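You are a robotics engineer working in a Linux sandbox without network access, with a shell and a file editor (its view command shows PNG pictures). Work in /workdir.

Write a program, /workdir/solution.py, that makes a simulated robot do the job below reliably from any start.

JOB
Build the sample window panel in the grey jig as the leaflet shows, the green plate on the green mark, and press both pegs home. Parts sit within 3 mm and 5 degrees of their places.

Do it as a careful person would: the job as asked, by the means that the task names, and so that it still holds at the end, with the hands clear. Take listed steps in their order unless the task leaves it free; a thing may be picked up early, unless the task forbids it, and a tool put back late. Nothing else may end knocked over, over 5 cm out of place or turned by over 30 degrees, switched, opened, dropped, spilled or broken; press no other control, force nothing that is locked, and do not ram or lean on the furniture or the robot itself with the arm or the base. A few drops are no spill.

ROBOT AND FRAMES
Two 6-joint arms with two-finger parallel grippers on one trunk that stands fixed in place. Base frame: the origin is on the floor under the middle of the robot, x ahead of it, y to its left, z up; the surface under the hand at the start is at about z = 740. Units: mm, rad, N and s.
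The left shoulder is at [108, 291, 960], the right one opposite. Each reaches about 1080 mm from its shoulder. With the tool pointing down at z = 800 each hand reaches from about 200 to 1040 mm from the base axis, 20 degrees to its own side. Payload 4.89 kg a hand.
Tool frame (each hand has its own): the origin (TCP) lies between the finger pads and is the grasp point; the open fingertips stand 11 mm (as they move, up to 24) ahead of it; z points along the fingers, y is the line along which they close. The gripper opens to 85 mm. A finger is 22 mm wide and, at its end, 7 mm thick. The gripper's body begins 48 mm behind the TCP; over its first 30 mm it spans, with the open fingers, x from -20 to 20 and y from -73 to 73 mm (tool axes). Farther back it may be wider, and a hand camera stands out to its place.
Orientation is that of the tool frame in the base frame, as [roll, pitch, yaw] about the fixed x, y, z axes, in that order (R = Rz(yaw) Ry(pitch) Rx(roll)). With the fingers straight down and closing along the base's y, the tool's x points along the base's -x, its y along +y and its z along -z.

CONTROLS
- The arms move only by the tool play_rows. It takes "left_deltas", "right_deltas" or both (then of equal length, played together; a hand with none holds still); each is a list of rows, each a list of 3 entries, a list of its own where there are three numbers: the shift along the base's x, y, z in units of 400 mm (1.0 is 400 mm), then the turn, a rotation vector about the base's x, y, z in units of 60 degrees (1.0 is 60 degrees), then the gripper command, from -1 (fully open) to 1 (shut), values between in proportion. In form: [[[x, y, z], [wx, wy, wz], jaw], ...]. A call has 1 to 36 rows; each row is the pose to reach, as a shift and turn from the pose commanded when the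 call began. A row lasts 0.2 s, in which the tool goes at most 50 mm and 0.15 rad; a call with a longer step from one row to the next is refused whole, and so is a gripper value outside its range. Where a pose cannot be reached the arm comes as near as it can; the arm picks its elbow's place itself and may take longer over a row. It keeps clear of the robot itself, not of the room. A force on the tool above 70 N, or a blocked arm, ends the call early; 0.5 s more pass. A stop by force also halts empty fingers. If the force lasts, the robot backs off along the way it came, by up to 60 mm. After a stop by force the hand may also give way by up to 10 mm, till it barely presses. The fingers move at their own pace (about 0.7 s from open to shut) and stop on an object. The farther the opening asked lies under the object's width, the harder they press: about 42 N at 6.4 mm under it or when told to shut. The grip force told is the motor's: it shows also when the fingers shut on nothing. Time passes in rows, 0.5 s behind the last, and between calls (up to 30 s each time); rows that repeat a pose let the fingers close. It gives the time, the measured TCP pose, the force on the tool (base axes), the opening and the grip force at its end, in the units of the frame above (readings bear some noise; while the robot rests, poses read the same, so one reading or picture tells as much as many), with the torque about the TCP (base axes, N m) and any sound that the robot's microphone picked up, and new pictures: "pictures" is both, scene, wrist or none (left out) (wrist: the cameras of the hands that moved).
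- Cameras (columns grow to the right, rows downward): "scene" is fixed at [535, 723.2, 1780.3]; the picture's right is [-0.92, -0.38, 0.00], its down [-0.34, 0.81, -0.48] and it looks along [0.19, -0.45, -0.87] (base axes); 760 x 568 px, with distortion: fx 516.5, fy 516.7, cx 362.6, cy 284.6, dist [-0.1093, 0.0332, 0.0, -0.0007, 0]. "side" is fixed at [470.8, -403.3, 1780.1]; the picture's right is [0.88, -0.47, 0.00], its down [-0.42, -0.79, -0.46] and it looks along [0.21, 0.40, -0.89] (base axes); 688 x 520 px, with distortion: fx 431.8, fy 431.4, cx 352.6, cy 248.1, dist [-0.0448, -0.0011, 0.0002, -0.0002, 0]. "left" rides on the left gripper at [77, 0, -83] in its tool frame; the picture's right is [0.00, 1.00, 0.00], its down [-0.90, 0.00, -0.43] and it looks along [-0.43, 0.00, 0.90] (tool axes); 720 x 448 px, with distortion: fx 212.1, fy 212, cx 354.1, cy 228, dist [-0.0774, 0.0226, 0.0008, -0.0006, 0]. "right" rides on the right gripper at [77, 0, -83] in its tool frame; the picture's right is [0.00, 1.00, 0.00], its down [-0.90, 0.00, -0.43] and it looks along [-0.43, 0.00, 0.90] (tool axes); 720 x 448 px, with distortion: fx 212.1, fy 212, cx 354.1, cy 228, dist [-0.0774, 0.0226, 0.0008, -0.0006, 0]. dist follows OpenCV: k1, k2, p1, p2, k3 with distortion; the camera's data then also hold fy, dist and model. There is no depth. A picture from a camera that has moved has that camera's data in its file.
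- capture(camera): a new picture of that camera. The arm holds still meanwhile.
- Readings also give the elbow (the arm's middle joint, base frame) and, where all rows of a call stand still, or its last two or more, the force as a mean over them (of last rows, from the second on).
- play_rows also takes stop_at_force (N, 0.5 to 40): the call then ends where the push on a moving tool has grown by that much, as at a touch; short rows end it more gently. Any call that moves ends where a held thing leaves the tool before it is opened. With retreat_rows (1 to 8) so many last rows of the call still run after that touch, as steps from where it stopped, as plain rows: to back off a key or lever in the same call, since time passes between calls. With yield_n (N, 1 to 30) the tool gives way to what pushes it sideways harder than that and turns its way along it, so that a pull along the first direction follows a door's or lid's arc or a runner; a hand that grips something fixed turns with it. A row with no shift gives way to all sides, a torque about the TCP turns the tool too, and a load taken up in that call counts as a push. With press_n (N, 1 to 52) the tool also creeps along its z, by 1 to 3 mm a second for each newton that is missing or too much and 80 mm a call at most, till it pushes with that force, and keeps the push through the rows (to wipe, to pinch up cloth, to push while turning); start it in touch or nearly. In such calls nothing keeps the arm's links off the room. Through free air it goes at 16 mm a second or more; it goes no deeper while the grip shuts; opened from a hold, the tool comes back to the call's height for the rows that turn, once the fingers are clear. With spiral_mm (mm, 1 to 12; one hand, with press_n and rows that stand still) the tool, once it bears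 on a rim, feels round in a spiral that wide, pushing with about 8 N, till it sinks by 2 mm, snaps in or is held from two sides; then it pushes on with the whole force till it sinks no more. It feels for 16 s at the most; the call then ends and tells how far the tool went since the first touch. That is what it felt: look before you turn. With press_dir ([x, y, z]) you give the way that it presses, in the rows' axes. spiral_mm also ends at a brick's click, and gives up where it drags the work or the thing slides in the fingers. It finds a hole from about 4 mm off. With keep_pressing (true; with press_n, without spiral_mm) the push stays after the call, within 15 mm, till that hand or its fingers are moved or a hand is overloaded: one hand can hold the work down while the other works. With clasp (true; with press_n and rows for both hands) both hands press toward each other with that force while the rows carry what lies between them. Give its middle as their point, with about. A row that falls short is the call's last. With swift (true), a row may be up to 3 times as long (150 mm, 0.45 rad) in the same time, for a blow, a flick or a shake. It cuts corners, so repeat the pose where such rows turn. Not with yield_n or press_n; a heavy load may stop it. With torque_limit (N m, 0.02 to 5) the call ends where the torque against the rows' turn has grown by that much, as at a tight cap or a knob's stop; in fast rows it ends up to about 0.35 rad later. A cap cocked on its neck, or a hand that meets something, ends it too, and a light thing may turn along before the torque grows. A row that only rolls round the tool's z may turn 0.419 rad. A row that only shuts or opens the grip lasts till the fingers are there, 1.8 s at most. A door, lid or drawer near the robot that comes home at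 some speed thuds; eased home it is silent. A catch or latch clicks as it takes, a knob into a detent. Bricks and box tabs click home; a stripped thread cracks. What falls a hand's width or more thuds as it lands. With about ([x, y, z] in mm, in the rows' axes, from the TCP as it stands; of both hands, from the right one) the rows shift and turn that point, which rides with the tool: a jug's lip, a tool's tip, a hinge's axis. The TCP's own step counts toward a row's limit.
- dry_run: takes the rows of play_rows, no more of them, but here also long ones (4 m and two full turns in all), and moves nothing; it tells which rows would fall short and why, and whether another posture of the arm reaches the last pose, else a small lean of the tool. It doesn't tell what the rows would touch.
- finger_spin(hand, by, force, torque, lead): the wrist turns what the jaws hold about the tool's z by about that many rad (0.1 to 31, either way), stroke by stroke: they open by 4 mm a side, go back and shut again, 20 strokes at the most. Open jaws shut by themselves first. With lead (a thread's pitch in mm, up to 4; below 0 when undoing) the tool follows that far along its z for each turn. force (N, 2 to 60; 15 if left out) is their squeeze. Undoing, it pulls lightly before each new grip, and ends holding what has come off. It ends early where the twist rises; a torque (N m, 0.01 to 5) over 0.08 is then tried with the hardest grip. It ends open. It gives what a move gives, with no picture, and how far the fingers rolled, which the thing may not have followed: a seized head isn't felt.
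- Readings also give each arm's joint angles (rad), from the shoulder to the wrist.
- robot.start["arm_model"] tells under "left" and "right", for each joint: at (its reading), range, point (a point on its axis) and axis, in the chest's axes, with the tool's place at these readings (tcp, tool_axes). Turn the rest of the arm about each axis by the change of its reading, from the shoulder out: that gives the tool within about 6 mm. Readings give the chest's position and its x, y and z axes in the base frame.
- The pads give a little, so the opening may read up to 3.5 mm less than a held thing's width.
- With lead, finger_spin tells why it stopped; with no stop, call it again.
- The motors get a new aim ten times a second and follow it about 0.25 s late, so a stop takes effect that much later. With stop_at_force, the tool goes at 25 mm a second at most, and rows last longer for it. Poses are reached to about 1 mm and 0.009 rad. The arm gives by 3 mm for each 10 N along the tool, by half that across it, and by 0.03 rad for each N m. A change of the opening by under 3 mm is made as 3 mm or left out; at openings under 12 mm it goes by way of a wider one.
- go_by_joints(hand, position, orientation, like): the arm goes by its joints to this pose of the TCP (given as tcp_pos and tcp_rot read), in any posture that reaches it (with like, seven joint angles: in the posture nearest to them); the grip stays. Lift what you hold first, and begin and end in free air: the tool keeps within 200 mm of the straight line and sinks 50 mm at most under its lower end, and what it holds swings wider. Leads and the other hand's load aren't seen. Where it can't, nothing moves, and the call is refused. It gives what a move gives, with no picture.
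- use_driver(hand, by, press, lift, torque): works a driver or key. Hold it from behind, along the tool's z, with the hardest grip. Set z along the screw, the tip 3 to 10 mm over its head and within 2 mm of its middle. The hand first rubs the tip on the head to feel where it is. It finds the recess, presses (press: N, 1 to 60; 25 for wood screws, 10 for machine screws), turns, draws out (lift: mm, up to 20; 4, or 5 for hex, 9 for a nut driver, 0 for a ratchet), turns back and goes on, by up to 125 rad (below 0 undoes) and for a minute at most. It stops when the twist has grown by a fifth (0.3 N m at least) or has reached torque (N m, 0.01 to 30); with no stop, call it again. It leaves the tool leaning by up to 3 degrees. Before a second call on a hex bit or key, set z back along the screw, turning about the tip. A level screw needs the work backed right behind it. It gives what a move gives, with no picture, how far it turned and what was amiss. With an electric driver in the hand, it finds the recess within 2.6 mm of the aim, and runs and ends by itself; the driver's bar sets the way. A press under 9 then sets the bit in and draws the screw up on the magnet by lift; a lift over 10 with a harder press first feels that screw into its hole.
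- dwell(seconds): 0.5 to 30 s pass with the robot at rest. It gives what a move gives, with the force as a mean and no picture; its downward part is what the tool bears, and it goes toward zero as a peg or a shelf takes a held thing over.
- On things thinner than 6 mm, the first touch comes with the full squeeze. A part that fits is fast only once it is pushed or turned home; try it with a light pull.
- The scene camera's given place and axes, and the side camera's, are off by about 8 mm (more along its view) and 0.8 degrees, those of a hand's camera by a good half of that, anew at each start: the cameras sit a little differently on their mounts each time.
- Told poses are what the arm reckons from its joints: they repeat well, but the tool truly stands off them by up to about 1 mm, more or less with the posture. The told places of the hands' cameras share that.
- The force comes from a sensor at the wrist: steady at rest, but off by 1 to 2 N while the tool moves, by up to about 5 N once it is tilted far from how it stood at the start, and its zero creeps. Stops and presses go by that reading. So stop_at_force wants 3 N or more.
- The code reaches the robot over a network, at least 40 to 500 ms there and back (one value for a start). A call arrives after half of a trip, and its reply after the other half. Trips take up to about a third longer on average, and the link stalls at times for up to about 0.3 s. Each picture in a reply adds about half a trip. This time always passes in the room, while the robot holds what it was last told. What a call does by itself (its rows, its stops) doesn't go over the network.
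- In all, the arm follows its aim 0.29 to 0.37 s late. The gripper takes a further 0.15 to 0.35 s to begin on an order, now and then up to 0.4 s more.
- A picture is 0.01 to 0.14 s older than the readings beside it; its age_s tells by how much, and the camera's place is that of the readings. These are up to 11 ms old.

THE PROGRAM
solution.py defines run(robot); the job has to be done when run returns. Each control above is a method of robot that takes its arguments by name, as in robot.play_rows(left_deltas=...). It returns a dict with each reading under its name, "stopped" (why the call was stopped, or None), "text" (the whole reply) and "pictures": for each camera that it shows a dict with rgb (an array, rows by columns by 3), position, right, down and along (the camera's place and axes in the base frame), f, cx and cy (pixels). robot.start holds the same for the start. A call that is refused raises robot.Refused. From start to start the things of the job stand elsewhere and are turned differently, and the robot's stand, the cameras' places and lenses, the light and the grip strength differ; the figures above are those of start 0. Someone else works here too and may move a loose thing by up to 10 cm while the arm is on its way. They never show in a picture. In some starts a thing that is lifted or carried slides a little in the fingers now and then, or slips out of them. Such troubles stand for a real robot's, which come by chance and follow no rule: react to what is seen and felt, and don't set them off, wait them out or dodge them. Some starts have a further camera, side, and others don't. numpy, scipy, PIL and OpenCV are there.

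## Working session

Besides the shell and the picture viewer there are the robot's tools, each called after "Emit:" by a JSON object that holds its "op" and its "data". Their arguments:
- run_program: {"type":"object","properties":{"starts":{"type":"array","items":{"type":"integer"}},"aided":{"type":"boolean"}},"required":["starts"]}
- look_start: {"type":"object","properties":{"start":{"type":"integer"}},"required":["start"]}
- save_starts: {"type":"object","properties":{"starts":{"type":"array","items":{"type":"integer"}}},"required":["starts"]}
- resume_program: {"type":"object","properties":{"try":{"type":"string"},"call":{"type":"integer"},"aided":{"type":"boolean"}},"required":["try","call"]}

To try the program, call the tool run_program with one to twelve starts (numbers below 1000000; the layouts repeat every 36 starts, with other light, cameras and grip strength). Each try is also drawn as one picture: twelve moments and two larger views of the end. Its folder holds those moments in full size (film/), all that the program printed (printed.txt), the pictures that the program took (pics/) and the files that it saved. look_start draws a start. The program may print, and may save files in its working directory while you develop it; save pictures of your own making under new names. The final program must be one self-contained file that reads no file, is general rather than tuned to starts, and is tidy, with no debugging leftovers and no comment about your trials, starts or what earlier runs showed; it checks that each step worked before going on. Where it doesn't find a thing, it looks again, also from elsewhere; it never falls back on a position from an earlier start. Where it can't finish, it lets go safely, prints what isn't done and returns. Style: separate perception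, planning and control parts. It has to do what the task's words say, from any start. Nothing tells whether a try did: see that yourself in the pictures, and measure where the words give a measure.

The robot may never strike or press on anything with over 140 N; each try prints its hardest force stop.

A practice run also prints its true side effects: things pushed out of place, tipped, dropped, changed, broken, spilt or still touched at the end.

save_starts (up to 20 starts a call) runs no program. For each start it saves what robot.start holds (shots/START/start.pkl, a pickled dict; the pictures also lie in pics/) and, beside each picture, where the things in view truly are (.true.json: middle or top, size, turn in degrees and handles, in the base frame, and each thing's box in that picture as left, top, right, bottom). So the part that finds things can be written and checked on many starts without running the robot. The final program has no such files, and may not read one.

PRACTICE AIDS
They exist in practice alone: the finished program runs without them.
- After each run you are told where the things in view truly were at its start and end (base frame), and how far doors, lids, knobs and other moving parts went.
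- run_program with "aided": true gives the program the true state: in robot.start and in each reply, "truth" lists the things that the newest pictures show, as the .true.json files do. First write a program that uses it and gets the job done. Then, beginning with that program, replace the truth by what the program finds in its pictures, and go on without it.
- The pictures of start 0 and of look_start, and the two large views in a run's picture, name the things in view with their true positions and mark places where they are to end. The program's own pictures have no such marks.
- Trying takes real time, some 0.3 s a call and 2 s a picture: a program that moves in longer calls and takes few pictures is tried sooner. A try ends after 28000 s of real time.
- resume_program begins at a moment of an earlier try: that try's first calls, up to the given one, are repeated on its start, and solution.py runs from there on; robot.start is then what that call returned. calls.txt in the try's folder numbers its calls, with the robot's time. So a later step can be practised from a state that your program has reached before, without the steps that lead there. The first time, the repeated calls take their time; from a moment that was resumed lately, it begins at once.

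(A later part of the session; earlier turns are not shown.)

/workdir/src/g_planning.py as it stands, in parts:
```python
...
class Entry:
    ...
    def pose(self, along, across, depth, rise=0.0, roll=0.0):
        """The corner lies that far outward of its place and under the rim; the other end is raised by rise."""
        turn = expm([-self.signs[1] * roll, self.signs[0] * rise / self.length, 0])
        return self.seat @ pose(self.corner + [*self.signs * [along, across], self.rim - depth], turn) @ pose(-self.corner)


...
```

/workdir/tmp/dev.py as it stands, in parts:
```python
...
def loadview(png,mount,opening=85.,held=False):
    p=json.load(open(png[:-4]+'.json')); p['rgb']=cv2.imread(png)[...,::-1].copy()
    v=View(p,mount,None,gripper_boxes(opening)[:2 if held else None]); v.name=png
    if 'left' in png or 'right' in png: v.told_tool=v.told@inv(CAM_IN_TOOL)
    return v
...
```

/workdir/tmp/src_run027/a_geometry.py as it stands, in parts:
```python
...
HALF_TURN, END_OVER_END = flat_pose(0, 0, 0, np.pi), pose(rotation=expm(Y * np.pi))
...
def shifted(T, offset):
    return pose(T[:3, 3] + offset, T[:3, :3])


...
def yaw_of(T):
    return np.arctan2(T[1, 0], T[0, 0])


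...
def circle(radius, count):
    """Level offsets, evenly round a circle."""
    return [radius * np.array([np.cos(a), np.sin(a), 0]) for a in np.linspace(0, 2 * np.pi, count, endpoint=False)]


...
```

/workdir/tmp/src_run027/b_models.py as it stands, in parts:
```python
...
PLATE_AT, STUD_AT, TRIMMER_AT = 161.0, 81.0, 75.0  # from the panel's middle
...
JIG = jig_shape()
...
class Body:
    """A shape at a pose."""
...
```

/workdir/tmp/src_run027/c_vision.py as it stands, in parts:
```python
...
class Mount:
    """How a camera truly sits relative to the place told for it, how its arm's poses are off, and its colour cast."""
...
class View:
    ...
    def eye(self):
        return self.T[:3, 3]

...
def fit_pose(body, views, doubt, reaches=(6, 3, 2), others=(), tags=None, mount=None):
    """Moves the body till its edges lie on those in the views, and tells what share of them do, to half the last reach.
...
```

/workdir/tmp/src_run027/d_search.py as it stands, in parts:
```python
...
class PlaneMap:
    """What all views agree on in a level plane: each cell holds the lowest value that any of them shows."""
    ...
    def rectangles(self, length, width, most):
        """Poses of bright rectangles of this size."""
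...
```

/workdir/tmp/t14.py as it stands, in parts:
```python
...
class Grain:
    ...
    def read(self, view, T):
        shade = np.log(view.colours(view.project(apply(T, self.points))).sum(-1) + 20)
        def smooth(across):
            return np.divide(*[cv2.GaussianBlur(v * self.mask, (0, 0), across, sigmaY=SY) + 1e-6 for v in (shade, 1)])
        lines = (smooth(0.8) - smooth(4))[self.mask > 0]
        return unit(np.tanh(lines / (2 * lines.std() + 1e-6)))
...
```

```bash
cd /workdir && cat src/n_skills.py; cat tmp/devlog.py tmp/cfg.py tmp/drops.py tmp/sum.sh
```

```text
# ======================================================================================
# Control: skills
# ======================================================================================

GIVE = 0.8  # mm for each N by which the foot of a held part yields


class NoWay(Trouble):
    """No free path to a pose was found."""


class Snag(Trouble):
    """A held part did not go into its seat."""


class NotHome(Trouble):
    """A part that was put into its seat is not right in it."""


class Skills:
    def __init__(self, robot):
        self.link = Link(robot)
        self.left, self.right = self.arms = Arm(self.link, "left"), Arm(self.link, "right")
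        self.scene = None
        self.part, self.move = None, None  # what is being worked on

    # ---- moving about ----

    def park(self, arm):
        if norm(arm.aim[:3, 3] - parking(arm)[:3, 3]) > 20:
            self.go(arm, parking(arm))

    def go(self, arm, goal):
        if self.scene:
            rows = plan_route(self.scene, arm, arm.aim, goal, arm.opening, arm.held, arm.hold)
        else:
            rows = arm.kinematics.line(arm.aim, goal)
        if rows is None:
            raise NoWay(f"the {arm.side} arm has no free way")
        if rows:
            arm.follow(rows)

    def travel(self, arm, goal):
        """Takes one hand to a pose, with the other out of its way."""
        self.park(self.right if arm is self.left else self.left)
        self.go(arm, goal)

    def look_from(self, arm, tool, room=20):
        """Takes a picture from a tool pose, or from as near to it as the hand comes freely."""
        tool = within_reach(arm, tool)
        while self.scene and arm_clearance(self.scene, arm, tool, arm.opening) < room:
            tool = within_reach(arm, shifted(tool, Z * 20))
        self.travel(arm, tool)
        return arm.look()

    def nearest_arm(self, point):
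        """The arm that is nearest to a point, and the heading from its base to there."""
        arm = min(self.arms, key=lambda arm: norm(point - arm.kinematics.base))
        return arm, arm.kinematics.heading_to(point)

    # ---- taking and leaving ----

    def check_place(self, part, view):
        """Updates a loose part and its neighbours from a view, which has to show it. Tells how far off it was."""
        before = part.centre
        if not self.scene.find_again(part, [view]):
            raise Trouble(f"the {part.kind.name} is not where it was")
        for other in self.scene.loose():
            if other is not part and is_level(other.shape, other.T) and norm(other.centre - part.centre) < 200:
                self.scene.refit(other, [view], 5)
        return norm(part.centre - before)

    def pick(self, move):
        """Takes a part from in front of the hand and lifts it."""
        arm, part, grasp = move.arm, move.part, move.grasp
        out, tool = way_out(part.T, grasp), part.T @ grasp.tool
        rise = max(apply(part.T, part.shape.bulk) @ out) + 12 - apply(tool, Z * finger_tip(grasp.width)) @ out
        arm.ask_opening(grasp.opening)
        arm.move(shifted(tool, out * rise))
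        if self.check_place(part, arm.look()) > 12:
            raise Trouble(f"the {part.kind.name} has been moved")
        tool = part.T @ grasp.tool
        if norm(difference(shifted(tool, out * rise), arm.aim) * [1, 1, 1, 50, 50, 50]) > 2:
            arm.move(shifted(tool, out * rise))
        if arm.feel(tool, 8) and (arm.tool - tool)[:3, 3] @ out > 2.5:
            self.scene.failed_picks.append(tool)
            raise Trouble(f"the fingers met something at the {part.kind.name}")
        arm.set_opening(0)
        log("   gripped", arm.opening, arm.reading("gripper_force"), arm.push)
        if not grasp.width - 4 < arm.opening < (grasp.width + 4 if move.final else grasp.opening - 2):
            arm.set_opening(grasp.opening)
            self.scene.failed_picks.append(tool)
            raise Trouble(f"the fingers did not close on the {part.kind.name}")
        arm.take(part, hold_of(grasp, inv(part.T) @ arm.tool))
        if part.kind is not PEGS and (move.final or is_level(part.shape, move.start)):
            view = arm.look()
            if part.kind in BEAMS and abs(slid_by(part, [view])) > 12:
                self.release(move)
                raise Trouble(f"the {part.kind.name} has been moved")
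            arm.watch = HoldWatch(part, view, arm.pads) if move.final else None
        arm.move(shifted(arm.aim, Z * LIFT), 30)

    def release(self, move):
        arm, out = move.arm, way_out(move.part.T, move.grasp)
        arm.held = None
        arm.set_opening(move.grasp.width + 10)
        arm.move(shifted(arm.aim, out * LIFT), 30)

    def set_down(self, move):
        arm = move.arm
        tool = move.goal @ inv(arm.hold)
        self.travel(arm, shifted(tool, Z * LIFT))
        arm.feel(shifted(tool, Z * 8), 5)
        arm.feel(shifted(arm.aim, -Z * 18), 4, 1.8)
        log("   set down", tool_error(arm, tool), arm.push)
        move.part.T = move.goal
        self.release(move)

    def press(self, point, force, rub=0.0):
        """Presses down on a point with the shut fingers, circling by rub. Tells how far above it they came to rest."""
        arm, heading = self.nearest_arm(point)
        tool = tool_pose(point + Z * finger_tip(0), heading)
        arm.ask_opening(0)
        self.travel(arm, shifted(tool, Z * 75))
        if arm.feel(shifted(tool, Z * 25), 4) or arm.feel(shifted(tool, -Z * 8), 4, 3):
            for _ in range(4):
                before = arm.tool[2, 3]
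                arm.play([shifted(arm.aim, offset) for offset in circle(rub, 7)] + [arm.aim], press_n=force)
                log("      pressed", tool_error(arm, tool), arm.push)
                if before - arm.tool[2, 3] < 0.7:
                    break
        height = arm.tool[2, 3] - tool[2, 3]
        arm.move(shifted(arm.tool, Z * 60), 20)
        return height

    def drag(self, stroke):
        """Sets the shut fingers down, and draws them along with a light press."""
        arm, tool, way = stroke
        arm.ask_opening(0)
        self.travel(arm, shifted(tool, Z * LIFT))
        if arm.feel(shifted(tool, Z * 20), 4) or arm.feel(shifted(tool, -Z * 10), 4, 3):
            arm.play(straight(arm.aim, shifted(arm.aim, way), int(norm(way) / 3)), press_n=7, press_dir=[0, 0, -1])
            log("   dragged", way, tool_error(arm, shifted(tool, way)), arm.push)
        arm.move(shifted(arm.tool, Z * LIFT), 20)

    # ---- seating ----

    def check_hold(self, arm):
        """Measures how the held part sits in the fingers; gives the angle by which it has swung there."""
        part, before = arm.held, arm.hold
        T = arm.watch.follow(arm.look(), part.T, arm.pads)
        if T is None:
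            raise Trouble(f"the {part.kind.name} is not seen in the fingers")
        arm.take(part, inv(arm.tool) @ T)
        return abs(difference(arm.hold, before)[4])

    def guide(self, arm, poses, force=25):
        """Takes the held part through these poses. Tells whether it was stopped."""
        return bool(arm.play([T @ inv(arm.hold) for T in poses], stop_at_force=force))

    def slide(self, arm, start, way):
        """Slides the held part from a pose till it bears on a wall. Tells how far it was sent and where it first touched.

        A wall that belongs to a loose part gives way, so a light push counts too if it lasts.
        """
        touches = []
        for sent in np.arange(1.2, 9, 1.2):
            self.guide(arm, straight(arm.aim @ arm.hold, shifted(start, way * sent)))
            log("      slide", round(sent, 1), tool_error(arm), "F", arm.push @ _state["seat"][:3, :3])
            push = -arm.push @ way
            touches = touches + [sent - push * GIVE] if push > 0.9 else []
            if push > 1.8 or len(touches) > 1:
                return sent, min(touches)
        raise Snag(f"the {arm.held.kind.name} met no wall")

    def enter(self, arm, entry, depth):
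        """Starts the held part into its seat corner first, the way one does it by hand. Gives the seat as it was felt.

        The corner dips in well clear of the walls and is slid against the end wall. The other end follows and
        feels for its own wall; then both are slid against the side walls, and the part is righted.
        """
        lengthwise, sideways = entry.outward
        rise, roll, inside, aside = depth + 5, rad(14), -3.5, -4.0
        arm.move(entry.pose(inside, aside, -8, rise, roll) @ inv(arm.hold), 20)
        arm.follow([arm.aim] * 2)
        self.guide(arm, straight(arm.aim @ arm.hold, entry.pose(inside, aside, depth, rise, roll), 5, 1))
        sent, first = np.array(self.slide(arm, entry.pose(-1.5, aside, depth, rise, roll), lengthwise)) - 1.5
        self.guide(arm, straight(arm.aim @ arm.hold, entry.pose(sent, aside, depth, 0, roll), 4, 1))
        _, play = self.slide(arm, entry.pose(first, aside, depth, 0, roll), -lengthwise)
        along = first - play / 2
        across = self.slide(arm, entry.pose(along, -2.5, depth, 0, roll), sideways)[1] - 2.5 + depth * np.tan(roll)
        self.guide(arm, straight(arm.aim @ arm.hold, entry.pose(along, across + 0.8, depth), 6, 2))
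        log("      righted", round(first, 1), round(play, 1), round(across, 1), tool_error(arm), "F", arm.push @ _state["seat"][:3, :3])
        felt = shifted(entry.seat, lengthwise * along + sideways * (across - 0.6))
        self.guide(arm, straight(arm.aim @ arm.hold, shifted(felt, Z * (entry.rim - depth)), 1, 2))
        return felt

    def lower(self, arm, seat, heights):
        """Works the held part down to these heights over its seat, giving way to its side walls."""
        for height in heights:
            stopped = self.guide(arm, rocking(arm.aim @ arm.hold, shifted(seat, Z * height), arm.held.shape.size[0]), 20)
            log("      lowered", height, stopped, tool_error(arm), "F", arm.push @ _state["seat"][:3, :3])
            if self.check_hold(arm) * arm.held.shape.size[0] / 2 > 4 or stopped:
                raise Snag(f"the {arm.held.kind.name} has caught")
            push = arm.push @ seat[:3, 1]
            seat = seat @ pose(Y * np.clip(push - np.clip(push, -0.8, 0.8), -2, 2) * GIVE)
        return seat

    def fit_beam(self, arm, seat, attempt):
        """Takes the held beam from over its seat down into it."""
        part = arm.held
        entry = Entry(part, seat, arm.kinematics.base)
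        if attempt % 2:
            entry = Entry(part, seat, apply(seat, entry.corner * [-1, 1, 1]))
        last = max(release_height(part), 3)
        stages = [height for height in (entry.rim - 14, entry.rim - 36) if height > last + 4]
        felt = self.lower(arm, self.enter(arm, entry, (5.5, 7.0, 4.5)[attempt % 3]), stages + [last])
        if not release_height(part):
            arm.feel(shifted(felt, -Z * 4) @ inv(arm.hold), 7, 1.5)
        return seat

    def lay_board(self, arm, seat, attempt):
        arm.move(shifted(seat, Z * 16) @ inv(arm.hold), 20)
        arm.feel(shifted(seat, -Z * 4) @ inv(arm.hold), 3.5, 1.5)
        return seat

    def sight_hole(self, arm, seat):
        """Measures the held peg and the board's hole in one picture. Gives the peg's seat under that hole."""
        peg, mouth = arm.held, apply(seat, X * PEG.neck)
        over = shifted(seat, Z * (PEG_SHANK + 12)) @ inv(arm.hold)
        arm.move(shifted(over, -26 * unit(over[:3, 0] * [1, 1, 0])), 20)
        arm.follow([arm.aim] * 2)
        view, face = arm.look(), apply(peg.T, -X * PEG.end)
        hole, head = find_ring(BOARD_HOLE, mouth, view, (4, 0.3)), find_ring(PEG_FACE, face, view, (4, 4))
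        if head is None:
            raise Trouble("the peg is not seen in the fingers")
        log("      sighted", None if hole is None else (hole - mouth) @ flat(over), (head - face) @ flat(over), "misfit", board_misfit(self.scene, mouth) @ flat(over))
        sight = head - view.eye
        arm.take(peg, inv(arm.tool) @ shifted(peg.T, view.eye + sight * (face - view.eye)[2] / sight[2] - face))
        return seat if hole is None else shifted(seat, hole - mouth)

    def dab(self, arm, tool, reach):
        """Lowers the held peg through a tool pose till it bears. Tells how far under that pose it came to rest.

        It is lifted first, since dragging its tip would swing it round in the fingers.
        """
        above = shifted(tool, Z * 2.5)
        lifted = shifted(arm.aim, Z * max(above[2, 3] - arm.aim[2, 3], 0))
        arm.play([lifted] * 2 + arm.kinematics.line(lifted, above, 10) + [above])
        arm.feel(shifted(tool, -Z * reach), 5, 1.3)
        log("      dab", (arm.tool - tool)[:3, 3] @ flat(tool), arm.push @ flat(tool))
        return tool[2, 3] - arm.tool[2, 3]

    def peg_takes(self, arm, tool):
        """Whether the held peg goes into the plate's hole from a tool pose at which it stands on the plate."""
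        if self.dab(arm, tool, 8) < 1.8:
            return False
        arm.feel(shifted(tool, -Z * 14), 18, 1.5)
        log("      firm", (arm.tool - tool)[:3, 3] @ flat(tool), arm.push @ flat(tool))
        return tool[2, 3] - arm.tool[2, 3] > 3.8

    def start_peg(self, arm, seat, attempt):
        """Sets the held peg through the board's hole into the plate's. On the way it draws the board into line."""
        board, misfit = self.scene.seated(SHEATHING)[0], board_misfit(self.scene, seat[:3, 3])
        rim = shifted(self.sight_hole(arm, seat), Z * (PEG_SHANK + 3)) @ inv(arm.hold)
        beside = 12 * unit((board.centre - seat[:3, 3]) * [1, 1, 0])
        rim = shifted(rim, -Z * self.dab(arm, shifted(rim, beside), 12))
        through = next((offset for offset in dab_pattern(4.0) if self.dab(arm, shifted(rim, offset), 7) > 5), None)
        if through is None:
            raise Trouble("the peg did not find the board's hole")
        on_plate = shifted(rim, through + misfit - Z * BOARD_THICKNESS)
        for offset in dab_pattern(4.4):
            if self.peg_takes(arm, shifted(on_plate, board_shift(self.scene, offset))):
                return shifted(seat, misfit)
        raise Trouble("the peg did not find the plate's hole")

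    def seat(self, move):
        """Carries the held part to its seat, puts it in and lets it go. Gives the seat as it was found."""
        arm, part, seat = move.arm, move.part, move.goal
        put_in = {SHEATHING: self.lay_board, PEGS: self.start_peg}.get(part.kind, self.fit_beam)
        _state["seat"] = seat
        self.travel(arm, shifted(seat, Z * LIFT) @ inv(arm.hold))
        for attempt in range(3):
            if part.kind is not PEGS:
                self.check_hold(arm)
            if not can_release(self.scene, arm, part, move.grasp, seat, arm.hold, True):
                break
            try:
                part.T = seat = put_in(arm, seat, attempt)
                log("   down", tool_error(arm), arm.push)
                self.release(move)
                return seat
            except Snag as snag:
                log("SNAG", snag)
                arm.play(arm.kinematics.line(arm.aim, shifted(arm.aim, Z * (seat[2, 3] + LIFT + 15 - part.centre[2])), 10))
        raise Trouble(f"the {part.kind.name} does not go in as it is held")

    # ---- checking ----

    def block_is_home(self, arm, block, seat):
        height = self.press(apply(seat, Z * BLOCK.size[2] / 2), 15)
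        log("   block height", round(height, 1))
        block.T = shifted(seat, Z * height)
        return abs(height) < TOLERANCE

    def view_hole(self, seat):
        arm, heading = self.nearest_arm(seat[:3, 3])
        arm.ask_opening(85)
        return self.look_from(arm, aimed_at(seat[:3, 3], 185, heading))

    def peg_is_home(self, arm, peg, seat):
        """Presses a peg right down if it stands upright in its hole. One that binds is worked loose with a circling press."""
        face = apply(seat, -X * PEG.end)
        head = find_ring(PEG_FACE, face + Z * PEG_PROUD, self.view_hole(seat), (4, 8))
        log("   peg stands", None if head is None else head - face)
        if head is None or norm((head - face)[:2]) > 7:
            return False
        for force, rub, leeway in ((45, 0, 1.8), (25, 3, 0), (50, 0, TOLERANCE)):
            height = self.press(face, force, rub)
            log("   peg height", round(height, 1))
            peg.T = shifted(seat, Z * height)
            if abs(height) < leeway:
                return True
        return False

    def view_jig(self, arm):
        """Two pictures of the frame, from far enough apart to tell heights well."""
        near, far = (apply(self.scene.jig.T, (0, y, TIMBER_HEIGHT)) for y in (-50, 50))
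        pitch = next((p for p in rad([-15, -5, 5]) if arm.kinematics.reaches(aimed_at(far, 220, 0, p), 10)), rad(15))
        arm.ask_opening(85)
        return [self.look_from(arm, tool) for tool in (aimed_at(near, 220, 0, pitch + rad(25)), aimed_at(far, 220, 0, pitch))]

    def is_seen_home(self, part, seat, views, felt_down=False):
        """Measures a part in its seat. Unless an end stands clearly proud, it is taken to lie flat in there."""
        if not felt_down and self.scene.refit_seated(part, seat, views, False) and off_seat(part, seat)[:, 2].max() > 2.5:
            log("   proud", off_seat(part, seat).ravel())
            return False
        seen = self.scene.refit_seated(part, seat, views, True)
        log("   seated at", seen, show(inv(self.scene.jig.T) @ part.T), off_seat(part, seat).ravel())
        return seen and np.abs(off_seat(part, seat)).max() < TOLERANCE

    def timber_is_home(self, arm, part, seat):
        """Measures a beam or the board, closer if in doubt. One that seems to stand proud is pressed down and felt."""
        if self.is_seen_home(part, seat, [arm.look()]) or self.is_seen_home(part, seat, self.view_jig(arm)):
            return True
        proud = off_seat(part, seat)[:, 2]
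        for _ in range(3 if proud.max() > 2.5 else 0):
            heights = [self.press(end, 20) for end in ends_of(part.shape, seat)[np.argsort(-proud)]]
            log("   felt heights", np.round(heights, 1))
            if np.abs(heights).max() < 2:
                return self.is_seen_home(part, seat, self.view_jig(arm), felt_down=True)
        return False

    def confirm(self, arm, part, seat):
        """Makes sure that a part lies right in a seat."""
        self.part, part.seat = part, None
        if not {BLOCKS: self.block_is_home, PEGS: self.peg_is_home}.get(part.kind, self.timber_is_home)(arm, part, seat):
            raise NotHome(f"the {part.kind.name} is not home")
        part.seat = seat

    # ---- whole moves ----

    def transfer(self, move, plan):
        """Looks at a part from where it will be taken, plans anew from what is seen, and carries the move out."""
        def hover():
            return shifted(part.T @ move.grasp.tool, way_out(part.T, move.grasp) * LIFT)

        part = self.part = move.part
        for _ in range(3):
            arm = move.arm
            arm.ask_opening(85 if is_level(part.shape, part.T) and part.kind is not PEGS else move.grasp.opening)
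            self.check_place(part, self.look_from(arm, hover(), 0))
            move = self.move = plan(part)
            if not move:
                raise Trouble(f"no hand can take the {part.kind.name}")
            if move.arm is arm:
                break
        log("move", part.kind.name, gdesc(move), show(part.T))
        if norm(difference(hover(), move.arm.aim) * [1, 1, 1, 99, 99, 99]) > 25:
            self.travel(move.arm, hover())
        self.pick(move)
        if move.final:
            self.confirm(move.arm, part, self.seat(move))
        else:
            self.set_down(move)

    def back_off(self):
        """Raises the hands that are low, straight up."""
        for arm in self.arms:
            if arm.aim[2, 3] < self.scene.table_z + 170:
                arm.play(arm.kinematics.line(arm.aim, within_reach(arm, shifted(arm.aim, Z * 100), 2), 15))

    def put_aside(self):
        """Puts the held part down on a free place, or back where it was, or with no way to either, straight down."""
        arm, part, grasp = self.move[:3]
        places = (place for turns in rests_of(part) for place in staging_places(self.scene, part, turns))
        usable = (place for place in places if (place @ inv(arm.hold))[2, 2] < -0.5
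                  and can_release(self.scene, arm, part, grasp, place, arm.hold, False))
        try:
            self.set_down(self.move._replace(goal=next(usable, self.move.start)))
        except NoWay:
            arm.feel(shifted(arm.aim, Z * (self.scene.table_z - arm.aim[2, 3])), 4)
            self.release(self.move)
            raise


# ---- development only ----
import time as _time, pickle as _pickle
np.set_printoptions(precision=1, suppress=True, linewidth=170)
_state = {"calls": 0, "job": None}
def log(*a):
    with open("log.txt", "a") as f: print("[%d]" % _state["calls"], *a, file=f)
def show(T): return np.r_[T[:3, 3], np.degrees(Rotation.from_matrix(T[:3, :3]).as_euler('xyz'))].round(2).tolist()
def tool_error(arm, tool=None):
    if arm.held is None: return "off %s" % difference(arm.tool, tool)[:3]
    if tool is None: tool = _state["seat"] @ inv(arm.hold)
    if arm.held.shape is PEG: return "off %s" % difference(arm.tool, tool)[:3]
    d = difference(arm.tool @ arm.hold, tool @ arm.hold); R = (tool @ arm.hold)[:3, :3]
    return "off(part axes) %s mrad %s" % (d[:3] @ R, d[3:] @ R * 1000)
def gdesc(m):
    G = m.grasp.tool; z = G[:3, 2]; y = G[:3, 1]; tip = G[:3, 3] + z * finger_tip(m.grasp.width)
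    return '%s%s c%.1f (s%.0f p%.0f r%.0f d%.0f)' % (m.arm.side[0].upper(), '' if m.final else '*', m.grasp.cost, tip[0], np.degrees(np.arcsin(z[0])), np.degrees(np.arcsin(y[2])), m.part.shape.size[2] / 2 - tip[2])
_call = Link.call
def _logged_call(self, name, **k):
    _state["calls"] += 1
    r = _call(self, name, **k)
    if r.get("stopped") and "stop_at_force" not in k: log("STOP", r["stopped"])
    return r
Link.call = _logged_call
_fit = fit_pose
def fit_pose(body, views, *a, **k):
    T0 = body.T; s = _fit(body, views, *a, **k); _state.setdefault("shares", []).append(round(s, 2)); return s
def _wrap(name):
    f = getattr(Scene, name)
    if isinstance(Scene.__dict__[name], staticmethod): f0 = f; f = lambda self, *a, **k: f0(*a, **k)
    def g(self, *a, **k):
        body = a[0] if isinstance(a[0], Body) else self.jig
        T0 = body.T; _state["shares"] = []; r = f(self, *a, **k); d = difference(body.T, T0); R = T0[:3, :3]
        if name != "refit" or len(a) < 3: log("   ", name, getattr(getattr(body, "kind", None), "name", ""), r, _state["shares"], d[:3] @ R, d[3:] @ R * 1000)
        return r
    setattr(Scene, name, g)
for _n in ("refit", "refit_seated"): _wrap(_n)
_follow = HoldWatch.follow
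def _logged_follow(self, *a):
    r = _follow(self, *a); f = lambda v: (v * [1, 1, 1, 1e3, 1e3, 1e3])[[0, 1, 2, 4]]; m = _state["merit"]
    log("      watch", m[0][0], max(m[0]), f(m[1]), f(m[2]), "NONE" if r is None else "CHANGED" if abs(slip_between(r, a[1], a[2])[4]) > 1e-5 else ""); return r
HoldWatch.follow = _logged_follow
_survey = Job.survey
def _logged_survey(self):
    _survey(self)
    log("right error", show(inv(self.scene.jig.T) @ self.right.mount.arm_error @ self.scene.jig.T), "mounts", show(self.left.mount.T), show(self.right.mount.T))
    log("jig", show(self.scene.jig.T), [(p.kind.name[:4], np.rint(p.centre[:2]).tolist(), round(np.degrees(yaw_of(p.T)))) for p in self.scene.parts])
Job.survey = _logged_survey
_look = Arm.look
def _logged_look(self):
    v = _look(self); job = _state["job"]
    if job is not None and job.scene is not None:
        _state.setdefault("looks", []).append(dict(call=_state["calls"], side=self.side, told=v.told, mount=(self.mount.T, self.mount.arm_error, self.mount.balance), opening=self.opening, jig=job.scene.jig.T, parts=[(p.kind.name, p.T, p.seated, p is self.held) for p in job.scene.parts]))
        _pickle.dump(_state["looks"], open("looks.pkl", "wb"))
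    return v
Arm.look = _logged_look
_init = Skills.__init__
def _logged_init(self, robot):
    _init(self, robot); _state["job"] = self
Skills.__init__ = _logged_init

_run = run
def run(robot):
    import traceback
    try: _run(robot)
    except Exception as e: log(traceback.format_exc()); print("CRASH", repr(e)[:80])
_dbg = []
def flat(T): return expm(Z * yaw_of(T))

_SEED = 2
_CHANCE = {"sole": 0.15, "head": 0.15, "stud": 0.2, "trim": 0.25, "insu": 0.2, "boar": 0.3, "peg": 0.45}


# ---- drop harness ----
_DROP = dict(rng=None, when=None, count={}, chance=_CHANCE)
_pick = Skills.pick
def _harness_pick(self, move):
    if _DROP["rng"] is None: _DROP["rng"] = np.random.default_rng(int(np.asarray(self.link.robot.start["pictures"]["scene"]["rgb"]).sum()) + _SEED)
    rng, kind = _DROP["rng"], move.part.kind
    key = (kind.name, len(self.scene.seated(kind))); _DROP["when"] = None
    if key not in _DROP["count"]:
        _DROP["count"][key] = 1
        if rng.random() < _DROP["chance"].get(kind.name[:4], 0): _DROP["when"] = int(rng.choice([0, 1, 2], p=[0.2, 0.65, 0.15]))
    _DROP["calls"] = 0
    _pick(self, move)
Skills.pick = _harness_pick
_arm_follow = Arm.follow
def _harness_follow(self, poses):
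    if self.held and _DROP["when"] is not None:
        _DROP["calls"] += 1
        if _DROP["calls"] > _DROP["when"]:
            _DROP["when"] = None; k = int(_DROP["rng"].integers(1 if len(poses) > 1 else 0, len(poses)))
            if k > 30: self.play(poses[:k - 6]); poses = poses[k - 6:]; k = 6
            poses = (poses + [poses[-1]] * 3)[:k + 3]; jaw = float(np.clip(1 - 2 * (self.opening + 9) / 85, -1, 1))
            rows = [[(s[:3] / 400).tolist(), (s[3:] / rad(60)).tolist(), 1.0 if i < k else jaw] for i, s in enumerate(difference(T, self.aim) for T in poses)]
            self.link.call("play_rows", **{f"{self.side}_deltas": rows}); self.aim = self.tool
            lost, self.held = self.held, None; lost.T = self.tool @ self.hold; self.jaw = jaw
            log("HARNESS DROP", _DROP["calls"], k, show(lost.T))
            raise Dropped(f"the {lost.kind.name} has been dropped")
    _arm_follow(self, poses)
Arm.follow = _harness_follow
#!/bin/bash
# sum.sh RUN START... : short summary of logs
r=$1; shift
for s in "$@"; do echo "== $s"; grep -E "\] move|TROUBLE|SNAG|STOP|CHANGED|NONE|Error|peg height|fallen|found|HARNESS" /workdir/runs/${r}_start$s/log.txt | grep -vE "refit board|move .* [LR] c0.0|has been dropped" | sed 's/off(part axes)//; s/  */ /g; s/time_s.*//; s/\(\.[0-9]\)[0-9]/\1/g; s/,//g' | cut -c1-125; done
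```

```bash
cd /workdir/tmp && cat t43.py; echo ------; cat t24.py | head -80; echo -----; cat t20.py | head -70; ls ../runs | wc -l; ls ../shots | wc -l
```

```text
__name__='x'; exec(open('t24.py').read())
import glob
def scores(views,floor_z=758.):
    plane = PlaneMap(views, floor_z, ((300, 1150), (-500, 700)), greenness); out=[]
    for mark in plane.rectangles(200, 37, 3):
        for yaw in (0, np.pi):
            jig = Body(JIG, mark @ flat_pose(0, 0, 0, yaw) @ pose((0, -PLATE_AT, 0))); T0=jig.T
            share = fit_pose(jig, views, [20, 20, 20, 0.02, 0.02, 0.1], (12, 8, 5, 3, 2))
            out.append((round(share,2),len(visible_edges(jig, views[-1])[0]),np.round(T0[:2,3]).tolist(),round(np.degrees(yaw_of(T0))),np.round(jig.T[:3,3]).tolist(),round(np.degrees(yaw_of(jig.T)))))
    return out
if __name__=='x' and 'one' in sys.argv:
  v=loadview('/workdir/runs/028_start20/pics/004_left.png',Mount(),85,False)
  for o in scores([v]): print(o)
if 'all' in sys.argv:
  for d in sorted(glob.glob('/workdir/runs/02[3478]_start*')):
    f=sorted(glob.glob(d+'/pics/*left.png'))[1]; S=sorted(scores([loadview(f,Mount(),85,False)]),reverse=True)
    print(d[14:],[(s[0],s[1],s[5]) for s in S[:3]],S[0][2],S[0][4])
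------
__name__='x'; exec(open('t20.py').read())
def crop(v,c,r=45,s=4):
    u,w=np.rint(v.project(c)).astype(int); pad=cv2.copyMakeBorder(np.clip(v.image,0,255).astype(np.uint8),r,r,r,r,0)
    return cv2.resize(pad[w:w+2*r,u:u+2*r],None,fx=s,fy=s,interpolation=cv2.INTER_CUBIC),np.array([u-r,w-r])
def draw(v,body,im,o,s=4,others=()):
    m=match_edges(body,v,2,others,None)
    if m is None: return
    e,_=edge_errors(body,m); px=v.project(apply(body.T,m['points']))
    for p,ee,w in zip(px,e,m['weight']): cv2.circle(im,tuple(np.rint((p-o+0.5)*s).astype(int)),2,(0,255,255) if abs(ee)<1 and w>0.15 else (255,0,0),-1)
if 'show' in sys.argv:
  ims=[]
  for s,c in ((23,555),(34,380),(35,636),(35,565),(30,529),(34,469)):
    l=min(run_looks('023',s),key=lambda l:abs(l['call']-c)); v=view_of(l); sc=scene_of(l)
    p=min(sc.loose(PEGS),key=lambda p:norm(p.centre-v.eye))
    a,o=crop(v,p.centre); b,_=crop(in_brown(v),p.centre); b=np.clip(b*3.,0,255).astype(np.uint8)
    t=Body(PEG,p.T); sh=fit_pose(t,[in_brown(v)],[10,10,1,.003,.003,.5],(8,4,3,2),sc.others(p),CRISP_EDGES); draw(in_brown(v),t,b,o,others=sc.others(p))
    cv2.putText(a,f'{s}/{c} {sh:.2f}',(5,20),0,.6,(255,255,0),2); ims+=[a,b]
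  montage(ims,4,'a.png')
if 'hand' in sys.argv:
  ims=[]
  for s,c in ((30,572),(30,537),(9,388),(34,423),(34,491),(22,498),(24,729),(24,671)):
    l=min(run_looks('023',s),key=lambda l:abs(l['call']-c)); M=Mount(); M.T,M.arm_error,M.balance=l['mount']; v=loadview(l['file'],M,l['opening'],False); sc=scene_of(l)
    p=[p for p in sc.parts if p.held][0]; face=apply(p.T,-X*PEG.end)
    a,o=crop(v,face,60,3); t=Body(PEG_FACE,pose(face)); 
    for q in v.project(apply(t.T,PEG_FACE.samples[:,0])): cv2.circle(a,tuple(np.rint((q-o+0.5)*3).astype(int)),1,(0,255,0),-1)
    h=find_ring(PEG_FACE,face,v,(4,6))
    if h is not None: draw(v,Body(PEG_FACE,pose(h)),a,o,3)
    cv2.putText(a,f'{s}/{c} {None if h is None else (h-face).round(1)}',(5,20),0,.5,(255,255,0),1); ims+=[a]
  montage(ims,4,'a.png')
if 'at' in sys.argv:
  ims=[]
  for a_ in sys.argv[2:]:
    s,c=map(int,a_.split('/'))
    l=min(run_looks('023',s),key=lambda l:abs(l['call']-c)); v=view_of(l); sc=scene_of(l)
    p=min(sc.loose(PEGS),key=lambda p:norm(p.centre-v.eye))
    a,o=crop(v,p.centre); b,_=crop(in_brown(v),p.centre); b=np.clip(b*3.,0,255).astype(np.uint8)
    t=Body(PEG,p.T); sh=fit_pose(t,[in_brown(v)],[10,10,1,.003,.003,.5],(8,4,3,2),sc.others(p),CRISP_EDGES); draw(in_brown(v),t,b,o,others=sc.others(p))
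    cv2.putText(a,f'{s}/{c} {sh:.2f}',(5,20),0,.6,(255,255,0),2); ims+=[a,b]
  montage(ims,4,'a.png')
-----
__name__='x'; exec(open('ov.py').read())
class A: pass
def arms_of(start):
    S=pickle.load(open(f'../shots/{int(start)%36}/start.pkl','rb')); arms=[]
    for side in('left','right'):
        a=A(); a.side=side; a.kinematics=Kinematics(S['arm_model'][side],np.array(S['chest position'])); a.held=None; a.opening=85; a.aim=tool_pose(np.array([420,540,1050])*a.kinematics.mirror); arms.append(a)
    return arms
def gdesc(m):
    G=m.grasp.tool; z=G[:3,2]; y=G[:3,1]; tip=G[:3,3]+z*finger_tip(m.grasp.width)
    return '%s%s c%.1f'%(m.arm.side[0].upper(),'' if m.final else '*',m.grasp.cost)+' (s%.0f p%.0f r%.0f d%.0f)'%(tip[0],np.degrees(np.arcsin(z[0])),np.degrees(np.arcsin(y[2])),m.part.shape.size[2]/2-tip[2])
def scene_at(run,start,call): return scene_of([l for l in run_looks(run,start) if l['call']>=call][0])
116
36
```

```bash
cd /workdir/tmp && cat ov.py | head -60; cat lint.py; cat ed.py; ls ../runs | tr '\n' ' '
```

```text
"""ov.py RUN START CALL... : overlay of the model as it was AFTER the look at these calls (or before with -b)"""
exec(open('/workdir/tmp/dev.py').read())
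KINDS={v.name:v for v in list(globals().values()) if isinstance(v,Kind)}
def run_looks(run,start):
    d=f'/workdir/runs/{run}_start{start}'; L=pickle.load(open(d+'/looks.pkl','rb'))
    P=[(f,json.load(open(f[:-4]+'.json'))) for f in sorted(glob.glob(d+'/pics/*.png')) if 'left' in f or 'right' in f]
    for l in L:
        l['file']=min(P,key=lambda p:norm(np.array(p[1]['position'])-l['told'][:3,3])+100*norm(np.array(p[1]['along'])-l['told'][:3,2]))[0]
    return L
def view_of(l):
    M=Mount(); M.T,M.arm_error,M.balance=l['mount']; return loadview(l['file'],M,l['opening'],any(h and n!='board' for n,T,s,h in l['parts']))
def scene_of(l):
    sc=Scene(Body(JIG,l['jig']))
    for n,T,seated,held in l['parts']:
        p=Part(KINDS[n],T); p.seat=T if seated else None; p.held=held; sc.parts.append(p)
    return sc
if __name__=='__main__':
    a=[x for x in sys.argv[1:] if x[0]!='-']; L=run_looks(a[0],a[1]); ims=[]
    for c in map(int,a[2:]):
        l=min(L,key=lambda l:abs(l['call']-c)); v=view_of(l); sc=scene_of(l)
        im=overlay(v,[] if '-r' in sys.argv else sc.parts,sc.bodies,s=2 if len(a)==3 else 1,mask=False); cv2.putText(im,str(l['call']),(5,20),0,.7,(255,255,0),2); ims.append(im)
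    montage(ims,1 if len(ims)==1 else 2,'/workdir/tmp/a.png')
import ast,builtins,sys,re
src=open('/workdir/solution.py').read(); t=ast.parse(src)
defined=set(dir(builtins)); used={}
attrs=set(); attr_used={}
for n in ast.walk(t):
    if isinstance(n,(ast.FunctionDef,ast.ClassDef)): defined.add(n.name); attrs.add(n.name)
    if isinstance(n,ast.arg): defined.add(n.arg)
    if isinstance(n,ast.alias): defined.add((n.asname or n.name).split('.')[0])
    if isinstance(n,ast.ExceptHandler) and n.name: defined.add(n.name)
    if isinstance(n,ast.Name):
        if isinstance(n.ctx,ast.Load): used.setdefault(n.id,n.lineno)
        else: defined.add(n.id)
    if isinstance(n,ast.Attribute):
        if isinstance(n.ctx,ast.Store): attrs.add(n.attr)
        else:
            used.setdefault('.'+n.attr,n.lineno)
            if re.search(r'(^|\.)(self|scene|arm|part|peg|move|grasp|view|kinematics)$',ast.unparse(n.value)): attr_used.setdefault(n.attr,n.lineno)
print('undefined',{k:v for k,v in used.items() if k[0]!='.' and k not in defined})
print('unknown attrs',{k:v for k,v in attr_used.items() if k not in attrs})
tops=[n.name for n in ast.walk(t) if isinstance(n,(ast.FunctionDef,ast.ClassDef))]+[x.id for n in t.body if isinstance(n,ast.Assign) for g in n.targets for x in ast.walk(g) if isinstance(x,ast.Name)]
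print('unused',[n for n in tops if n not in used and '.'+n not in used and not n.startswith('__')])
print('long lines',sum(len(l)>130 for l in src.splitlines()),'lines',len(src.splitlines()))
def sub(p, old, new):
    p='/workdir/src/'+p if '/' not in p else p
    s=open(p).read(); assert s.count(old)==1,(p,old,s.count(old)); open(p,'w').write(s.replace(old,new))
def between(p, a, b, new):
    p='/workdir/src/'+p if '/' not in p else p
    s=open(p).read(); assert s.count(a)==1,(a,s.count(a)); i=s.index(a); j=s.index(b,i) if b else len(s); open(p,'w').write(s[:i]+new+s[j:])
003_start1 004_start0 005_start0 006_start9 007_start1 007_start11 007_start17 007_start18 007_start19 007_start2 007_start28 007_start3 007_start33 007_start4 007_start6 007_start7 008_start3 009_start1 009_start17 009_start3 009_start4 010_start1 010_start12 010_start17 010_start26 010_start27 010_start4 011_start26 012_start4 013_start4 014_start4 015_start4 016_start26 017_start26 018_start0 018_start21 018_start26 018_start28 018_start33 018_start4 018_start5 018_start8 019_start0 019_start26 019_start4 019_start8 020_start12 020_start21 020_start3 020_start33 020_start5 021_start21 022_start1 022_start10 022_start11 022_start13 022_start14 022_start15 022_start16 022_start17 022_start2 022_start6 022_start7 022_start9 023_start20 023_start22 023_start23 023_start24 023_start25 023_start29 023_start30 023_start31 023_start32 023_start34 023_start35 023_start9 024_start37 024_start39 024_start42 024_start45 024_start46 024_start49 024_start54 024_start55 024_start57 024_start58 024_start64 024_start70 025_start22 025_start9 026_start22 026_start9 027_start72 027_start74 027_start76 027_start77 027_start79 027_start80 027_start83 027_start84 027_start86 027_start87 027_start88 027_start89 028_start18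 028_start19 028_start20 028_start21 028_start22 028_start23 028_start24 028_start25 028_start26 028_start27 028_start28 028_start29 
```

```bash
cd /workdir/tmp && time python3 t43.py all 2>&1 | cut -c1-200
```

```text
023_start20 [(0.94, 378, 0), (0.53, 353, 179)] [680.0, 96.0] [684.0, 104.0, 747.0]
023_start22 [(0.97, 378, 0), (0.5, 332, -179)] [725.0, 164.0] [727.0, 164.0, 758.0]
023_start23 [(0.94, 378, 0), (0.44, 308, -179)] [675.0, 154.0] [678.0, 158.0, 753.0]
023_start24 [(0.96, 378, 0), (0.51, 342, -180)] [682.0, 104.0] [684.0, 108.0, 752.0]
023_start25 [(0.52, 375, 0), (0.42, 369, 179)] [725.0, 104.0] [728.0, 104.0, 762.0]
023_start29 [(0.93, 378, 0), (0.47, 369, 178)] [728.0, 106.0] [730.0, 106.0, 760.0]
023_start30 [(0.92, 378, 0), (0.55, 374, -179)] [675.0, 6.0] [679.0, 10.0, 753.0]
023_start31 [(0.97, 378, 0), (0.57, 359, -179)] [680.0, 62.0] [679.0, 59.0, 764.0]
023_start32 [(0.95, 378, 0), (0.47, 312, 180)] [672.0, 156.0] [675.0, 161.0, 754.0]
023_start34 [(0.92, 378, 0), (0.48, 370, 180)] [735.0, 54.0] [736.0, 57.0, 755.0]
023_start35 [(0.92, 378, 0), (0.55, 366, -180)] [732.0, 59.0] [734.0, 61.0, 757.0]
023_start9 [(0.99, 378, 0), (0.38, 378, 179)] [675.0, -38.0] [675.0, -38.0, 759.0]
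024_start37 [(0.98, 304, 1), (0.57, 276, -179)] [625.0, 106.0] [627.0, 107.0, 758.0]
024_start39 [(0.98, 378, 0), (0.46, 378, 180)] [672.0, -44.0] [674.0, -42.0, 760.0]
024_start42 [(0.99, 326, 0), (0.44, 333, -180)] [632.0, 9.0] [636.0, 10.0, 760.0]
024_start45 [(0.98, 378, 0), (0.42, 378, -180)] [678.0, -44.0] [681.0, -43.0, 755.0]
024_start46 [(0.97, 378, 0), (0.46, 340, 180)] [725.0, 164.0] [727.0, 161.0, 761.0]
024_start49 [(0.98, 306, 0), (0.53, 338, 180)] [625.0, -38.0] [628.0, -38.0, 761.0]
024_start54 [(0.95, 375, -1), (0.52, 361, 179)] [775.0, 99.0] [777.0, 104.0, 752.0]
024_start55 [(0.96, 378, 0), (0.44, 310, 180)] [675.0, 162.0] [676.0, 156.0, 764.0]
024_start57 [(0.92, 378, 0), (0.52, 373, -180)] [730.0, 9.0] [735.0, 10.0, 753.0]
024_start58 [(0.96, 378, 0), (0.55, 347, -179)] [735.0, 154.0] [739.0, 158.0, 754.0]
024_start64 [(0.9, 378, 0), (0.46, 370, 179)] [728.0, 56.0] [728.0, 56.0, 760.0]
024_start70 [(0.92, 378, 0), (0.52, 370, 180)] [725.0, 56.0] [727.0, 58.0, 759.0]
027_start72 [(0.95, 378, 0), (0.49, 334, 179)] [725.0, 154.0] [730.0, 159.0, 753.0]
027_start74 [(0.95, 378, 0), (0.61, 370, 180)] [722.0, 62.0] [723.0, 61.0, 763.0]
027_start76 [(0.97, 378, 0), (0.48, 370, 180)] [675.0, 54.0] [678.0, 56.0, 755.0]
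027_start77 [(0.94, 378, 0), (0.32, 336, 179)] [678.0, 104.0] [680.0, 111.0, 749.0]
027_start79 [(0.98, 378, 0), (0.38, 373, 180)] [675.0, 12.0] [676.0, 12.0, 762.0]
027_start80 [(0.98, 306, 0), (0.57, 297, -180)] [628.0, 59.0] [629.0, 60.0, 760.0]
027_start83 [(0.96, 378, 0), (0.45, 372, 180)] [728.0, 9.0] [729.0, 10.0, 754.0]
027_start84 [(0.97, 378, 0), (0.5, 371, 179)] [680.0, 56.0] [680.0, 59.0, 754.0]
027_start86 [(0.95, 378, 0), (0.49, 313, 179)] [675.0, 162.0] [675.0, 156.0, 766.0]
027_start87 [(0.89, 378, -1), (0.47, 370, 180)] [720.0, 56.0] [721.0, 58.0, 755.0]
027_start88 [(0.98, 306, 0), (0.46, 331, 180)] [625.0, 6.0] [627.0, 7.0, 761.0]
027_start89 [(0.97, 315, 0), (0.64, 309, 180)] [635.0, 56.0] [635.0, 59.0, 755.0]
028_start18 [(0.95, 374, -1), (0.5, 364, 179)] [782.0, 109.0] [783.0, 113.0, 753.0]
028_start19 [(0.97, 378, 0), (0.5, 305, 179)] [678.0, 154.0] [679.0, 159.0, 753.0]
028_start20 [(0.56, 353, 179), (0.49, 378, 0)] [680.0, 416.0] [685.0, 420.0, 755.0]
028_start21 [(0.94, 378, 0), (0.47, 373, 180)] [728.0, 9.0] [727.0, 9.0, 760.0]
028_start22 [(0.95, 378, 0), (0.52, 330, -179)] [725.0, 164.0] [727.0, 164.0, 758.0]
028_start23 [(0.94, 378, 0), (0.49, 312, 178)] [675.0, 154.0] [678.0, 158.0, 753.0]
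028_start24 [(0.96, 378, 0), (0.51, 342, -180)] [682.0, 104.0] [684.0, 108.0, 752.0]
028_start25 [(0.52, 375, 0), (0.42, 369, 179)] [725.0, 104.0] [728.0, 103.0, 762.0]
028_start26 [(0.98, 306, 0), (0.52, 262, 179)] [625.0, 152.0] [626.0, 156.0, 754.0]
028_start27 [(0.97, 302, -1), (0.54, 279, 179)] [622.0, 104.0] [624.0, 105.0, 759.0]
028_start28 [(0.94, 378, -1), (0.54, 370, 179)] [728.0, 59.0] [725.0, 59.0, 762.0]
028_start29 [(0.93, 378, 0), (0.47, 369, 177)] [728.0, 106.0] [730.0, 106.0, 760.0]
real	0m9.889s
user	0m9.542s
sys	0m0.440s
```

```bash
cd /workdir/tmp && cat > t44.py <<'E'
__name__='x'; exec(open('t24.py').read())
import glob
def scores(views,floor_z=758.):
    plane = PlaneMap(views, floor_z, ((300, 1150), (-500, 700)), greenness); out={0:[],1:[]}
    for mark in plane.rectangles(200, 37, 3):
        for k,turn in enumerate((np.eye(4),HALF_TURN)):
          for off in [np.zeros(3)]+circle(7,4):
            jig = Body(JIG, shifted(mark @ turn @ pose((0, -PLATE_AT, 0)),off))
            share = fit_pose(jig, views, [20, 20, 20, 0.02, 0.02, 0.1], (12, 8, 5, 3, 2))
            out[int(abs(yaw_of(jig.T))>1.5)].append(round(share,2))
    return out
for d in sorted(glob.glob('/workdir/runs/02[23478]_start*')):
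    f=sorted(glob.glob(d+'/pics/*left.png'))[1]; S=scores([loadview(f,Mount(),85,False)])
    print(d[14:],S[0],max(S[1]))
E
time python3 t44.py | cut -c1-150
```

```text
022_start1 [0.98, 0.98, 0.98, 0.98, 0.98] 0.58
022_start10 [0.96, 0.95, 0.96, 0.96, 0.96] 0.53
022_start11 [0.92, 0.92, 0.92, 0.92, 0.92] 0.46
022_start13 [0.98, 0.99, 0.99, 0.98, 0.99] 0.59
022_start14 [0.94, 0.94, 0.94, 0.94, 0.94] 0.56
022_start15 [0.92, 0.92, 0.92, 0.92, 0.92] 0.47
022_start16 [0.97, 0.97, 0.97, 0.97, 0.97] 0.52
022_start17 [0.97, 0.97, 0.97, 0.97, 0.97] 0.64
022_start2 [0.96, 0.96, 0.96, 0.96, 0.96] 0.6
022_start6 [0.98, 0.98, 0.98, 0.61, 0.55] 0.53
022_start7 [0.98, 0.98, 0.98, 0.98, 0.6] 0.44
022_start9 [0.99, 0.99, 0.99, 0.99, 0.99] 0.39
023_start20 [0.94, 0.94, 0.94, 0.52, 0.52] 0.54
023_start22 [0.97, 0.97, 0.97, 0.97, 0.97] 0.52
023_start23 [0.94, 0.94, 0.94, 0.94, 0.94] 0.51
023_start24 [0.96, 0.96, 0.96, 0.96, 0.62] 0.55
023_start25 [0.52, 0.52, 0.94, 0.54, 0.52] 0.42
023_start29 [0.93, 0.93, 0.93, 0.93, 0.93] 0.49
023_start30 [0.92, 0.92, 0.92, 0.76, 0.57] 0.58
023_start31 [0.97, 0.97, 0.97, 0.96, 0.97] 0.58
023_start32 [0.95, 0.95, 0.95, 0.95, 0.42] 0.47
023_start34 [0.92, 0.92, 0.92, 0.92, 0.56] 0.49
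023_start35 [0.92, 0.92, 0.92, 0.92, 0.92] 0.59
023_start9 [0.99, 0.99, 0.99, 0.99, 0.99] 0.39
024_start37 [0.98, 0.98, 0.98, 0.98, 0.98] 0.58
024_start39 [0.98, 0.98, 0.98, 0.98, 0.98] 0.49
024_start42 [0.99, 0.99, 0.99, 0.99, 0.99] 0.56
024_start45 [0.98, 0.98, 0.98, 0.98, 0.98] 0.44
024_start46 [0.97, 0.97, 0.97, 0.97, 0.97] 0.51
024_start49 [0.98, 0.98, 0.98, 0.98, 0.98] 0.54
024_start54 [0.95, 0.95, 0.95, 0.95, 0.56] 0.52
024_start55 [0.96, 0.96, 0.96, 0.96, 0.96] 0.46
024_start57 [0.92, 0.92, 0.92, 0.92, 0.92] 0.52
024_start58 [0.96, 0.96, 0.96, 0.96, 0.96] 0.55
024_start64 [0.9, 0.9, 0.9, 0.9, 0.9] 0.56
024_start70 [0.92, 0.92, 0.92, 0.92, 0.92] 0.52
027_start72 [0.95, 0.95, 0.95, 0.48, 0.49] 0.51
027_start74 [0.95, 0.95, 0.95, 0.95, 0.95] 0.61
027_start76 [0.97, 0.97, 0.97, 0.97, 0.97] 0.52
027_start77 [0.94, 0.94, 0.94, 0.94, 0.45] 0.46
027_start79 [0.98, 0.98, 0.98, 0.98, 0.98] 0.42
027_start80 [0.98, 0.98, 0.98, 0.98, 0.98] 0.57
027_start83 [0.96, 0.96, 0.96, 0.96, 0.62] 0.46
027_start84 [0.97, 0.97, 0.97, 0.97, 0.97] 0.51
027_start86 [0.95, 0.95, 0.95, 0.95, 0.94] 0.55
027_start87 [0.89, 0.89, 0.89, 0.89, 0.89] 0.52
027_start88 [0.98, 0.98, 0.98, 0.98, 0.98] 0.47
027_start89 [0.97, 0.97, 0.97, 0.97, 0.97] 0.66
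028_start18 [0.95, 0.95, 0.95, 0.95, 0.61] 0.54
028_start19 [0.97, 0.97, 0.97, 0.97, 0.41] 0.51
028_start20 [0.49, 0.5, 0.94, 0.53, 0.48] 0.56
028_start21 [0.94, 0.94, 0.94, 0.94, 0.94] 0.49
028_start22 [0.95, 0.95, 0.95, 0.95, 0.95] 0.53
028_start23 [0.94, 0.94, 0.94, 0.94, 0.94] 0.51
028_start24 [0.96, 0.96, 0.96, 0.96, 0.62] 0.55
028_start25 [0.52, 0.52, 0.92, 0.53, 0.52] 0.42
028_start26 [0.98, 0.98, 0.98, 0.98, 0.47] 0.52
028_start27 [0.97, 0.97, 0.97, 0.97, 0.97] 0.54
028_start28 [0.94, 0.94, 0.94, 0.94, 0.94] 0.54
028_start29 [0.93, 0.93, 0.93, 0.93, 0.93] 0.47
real	0m26.134s
user	0m24.991s
sys	0m0.529s
```

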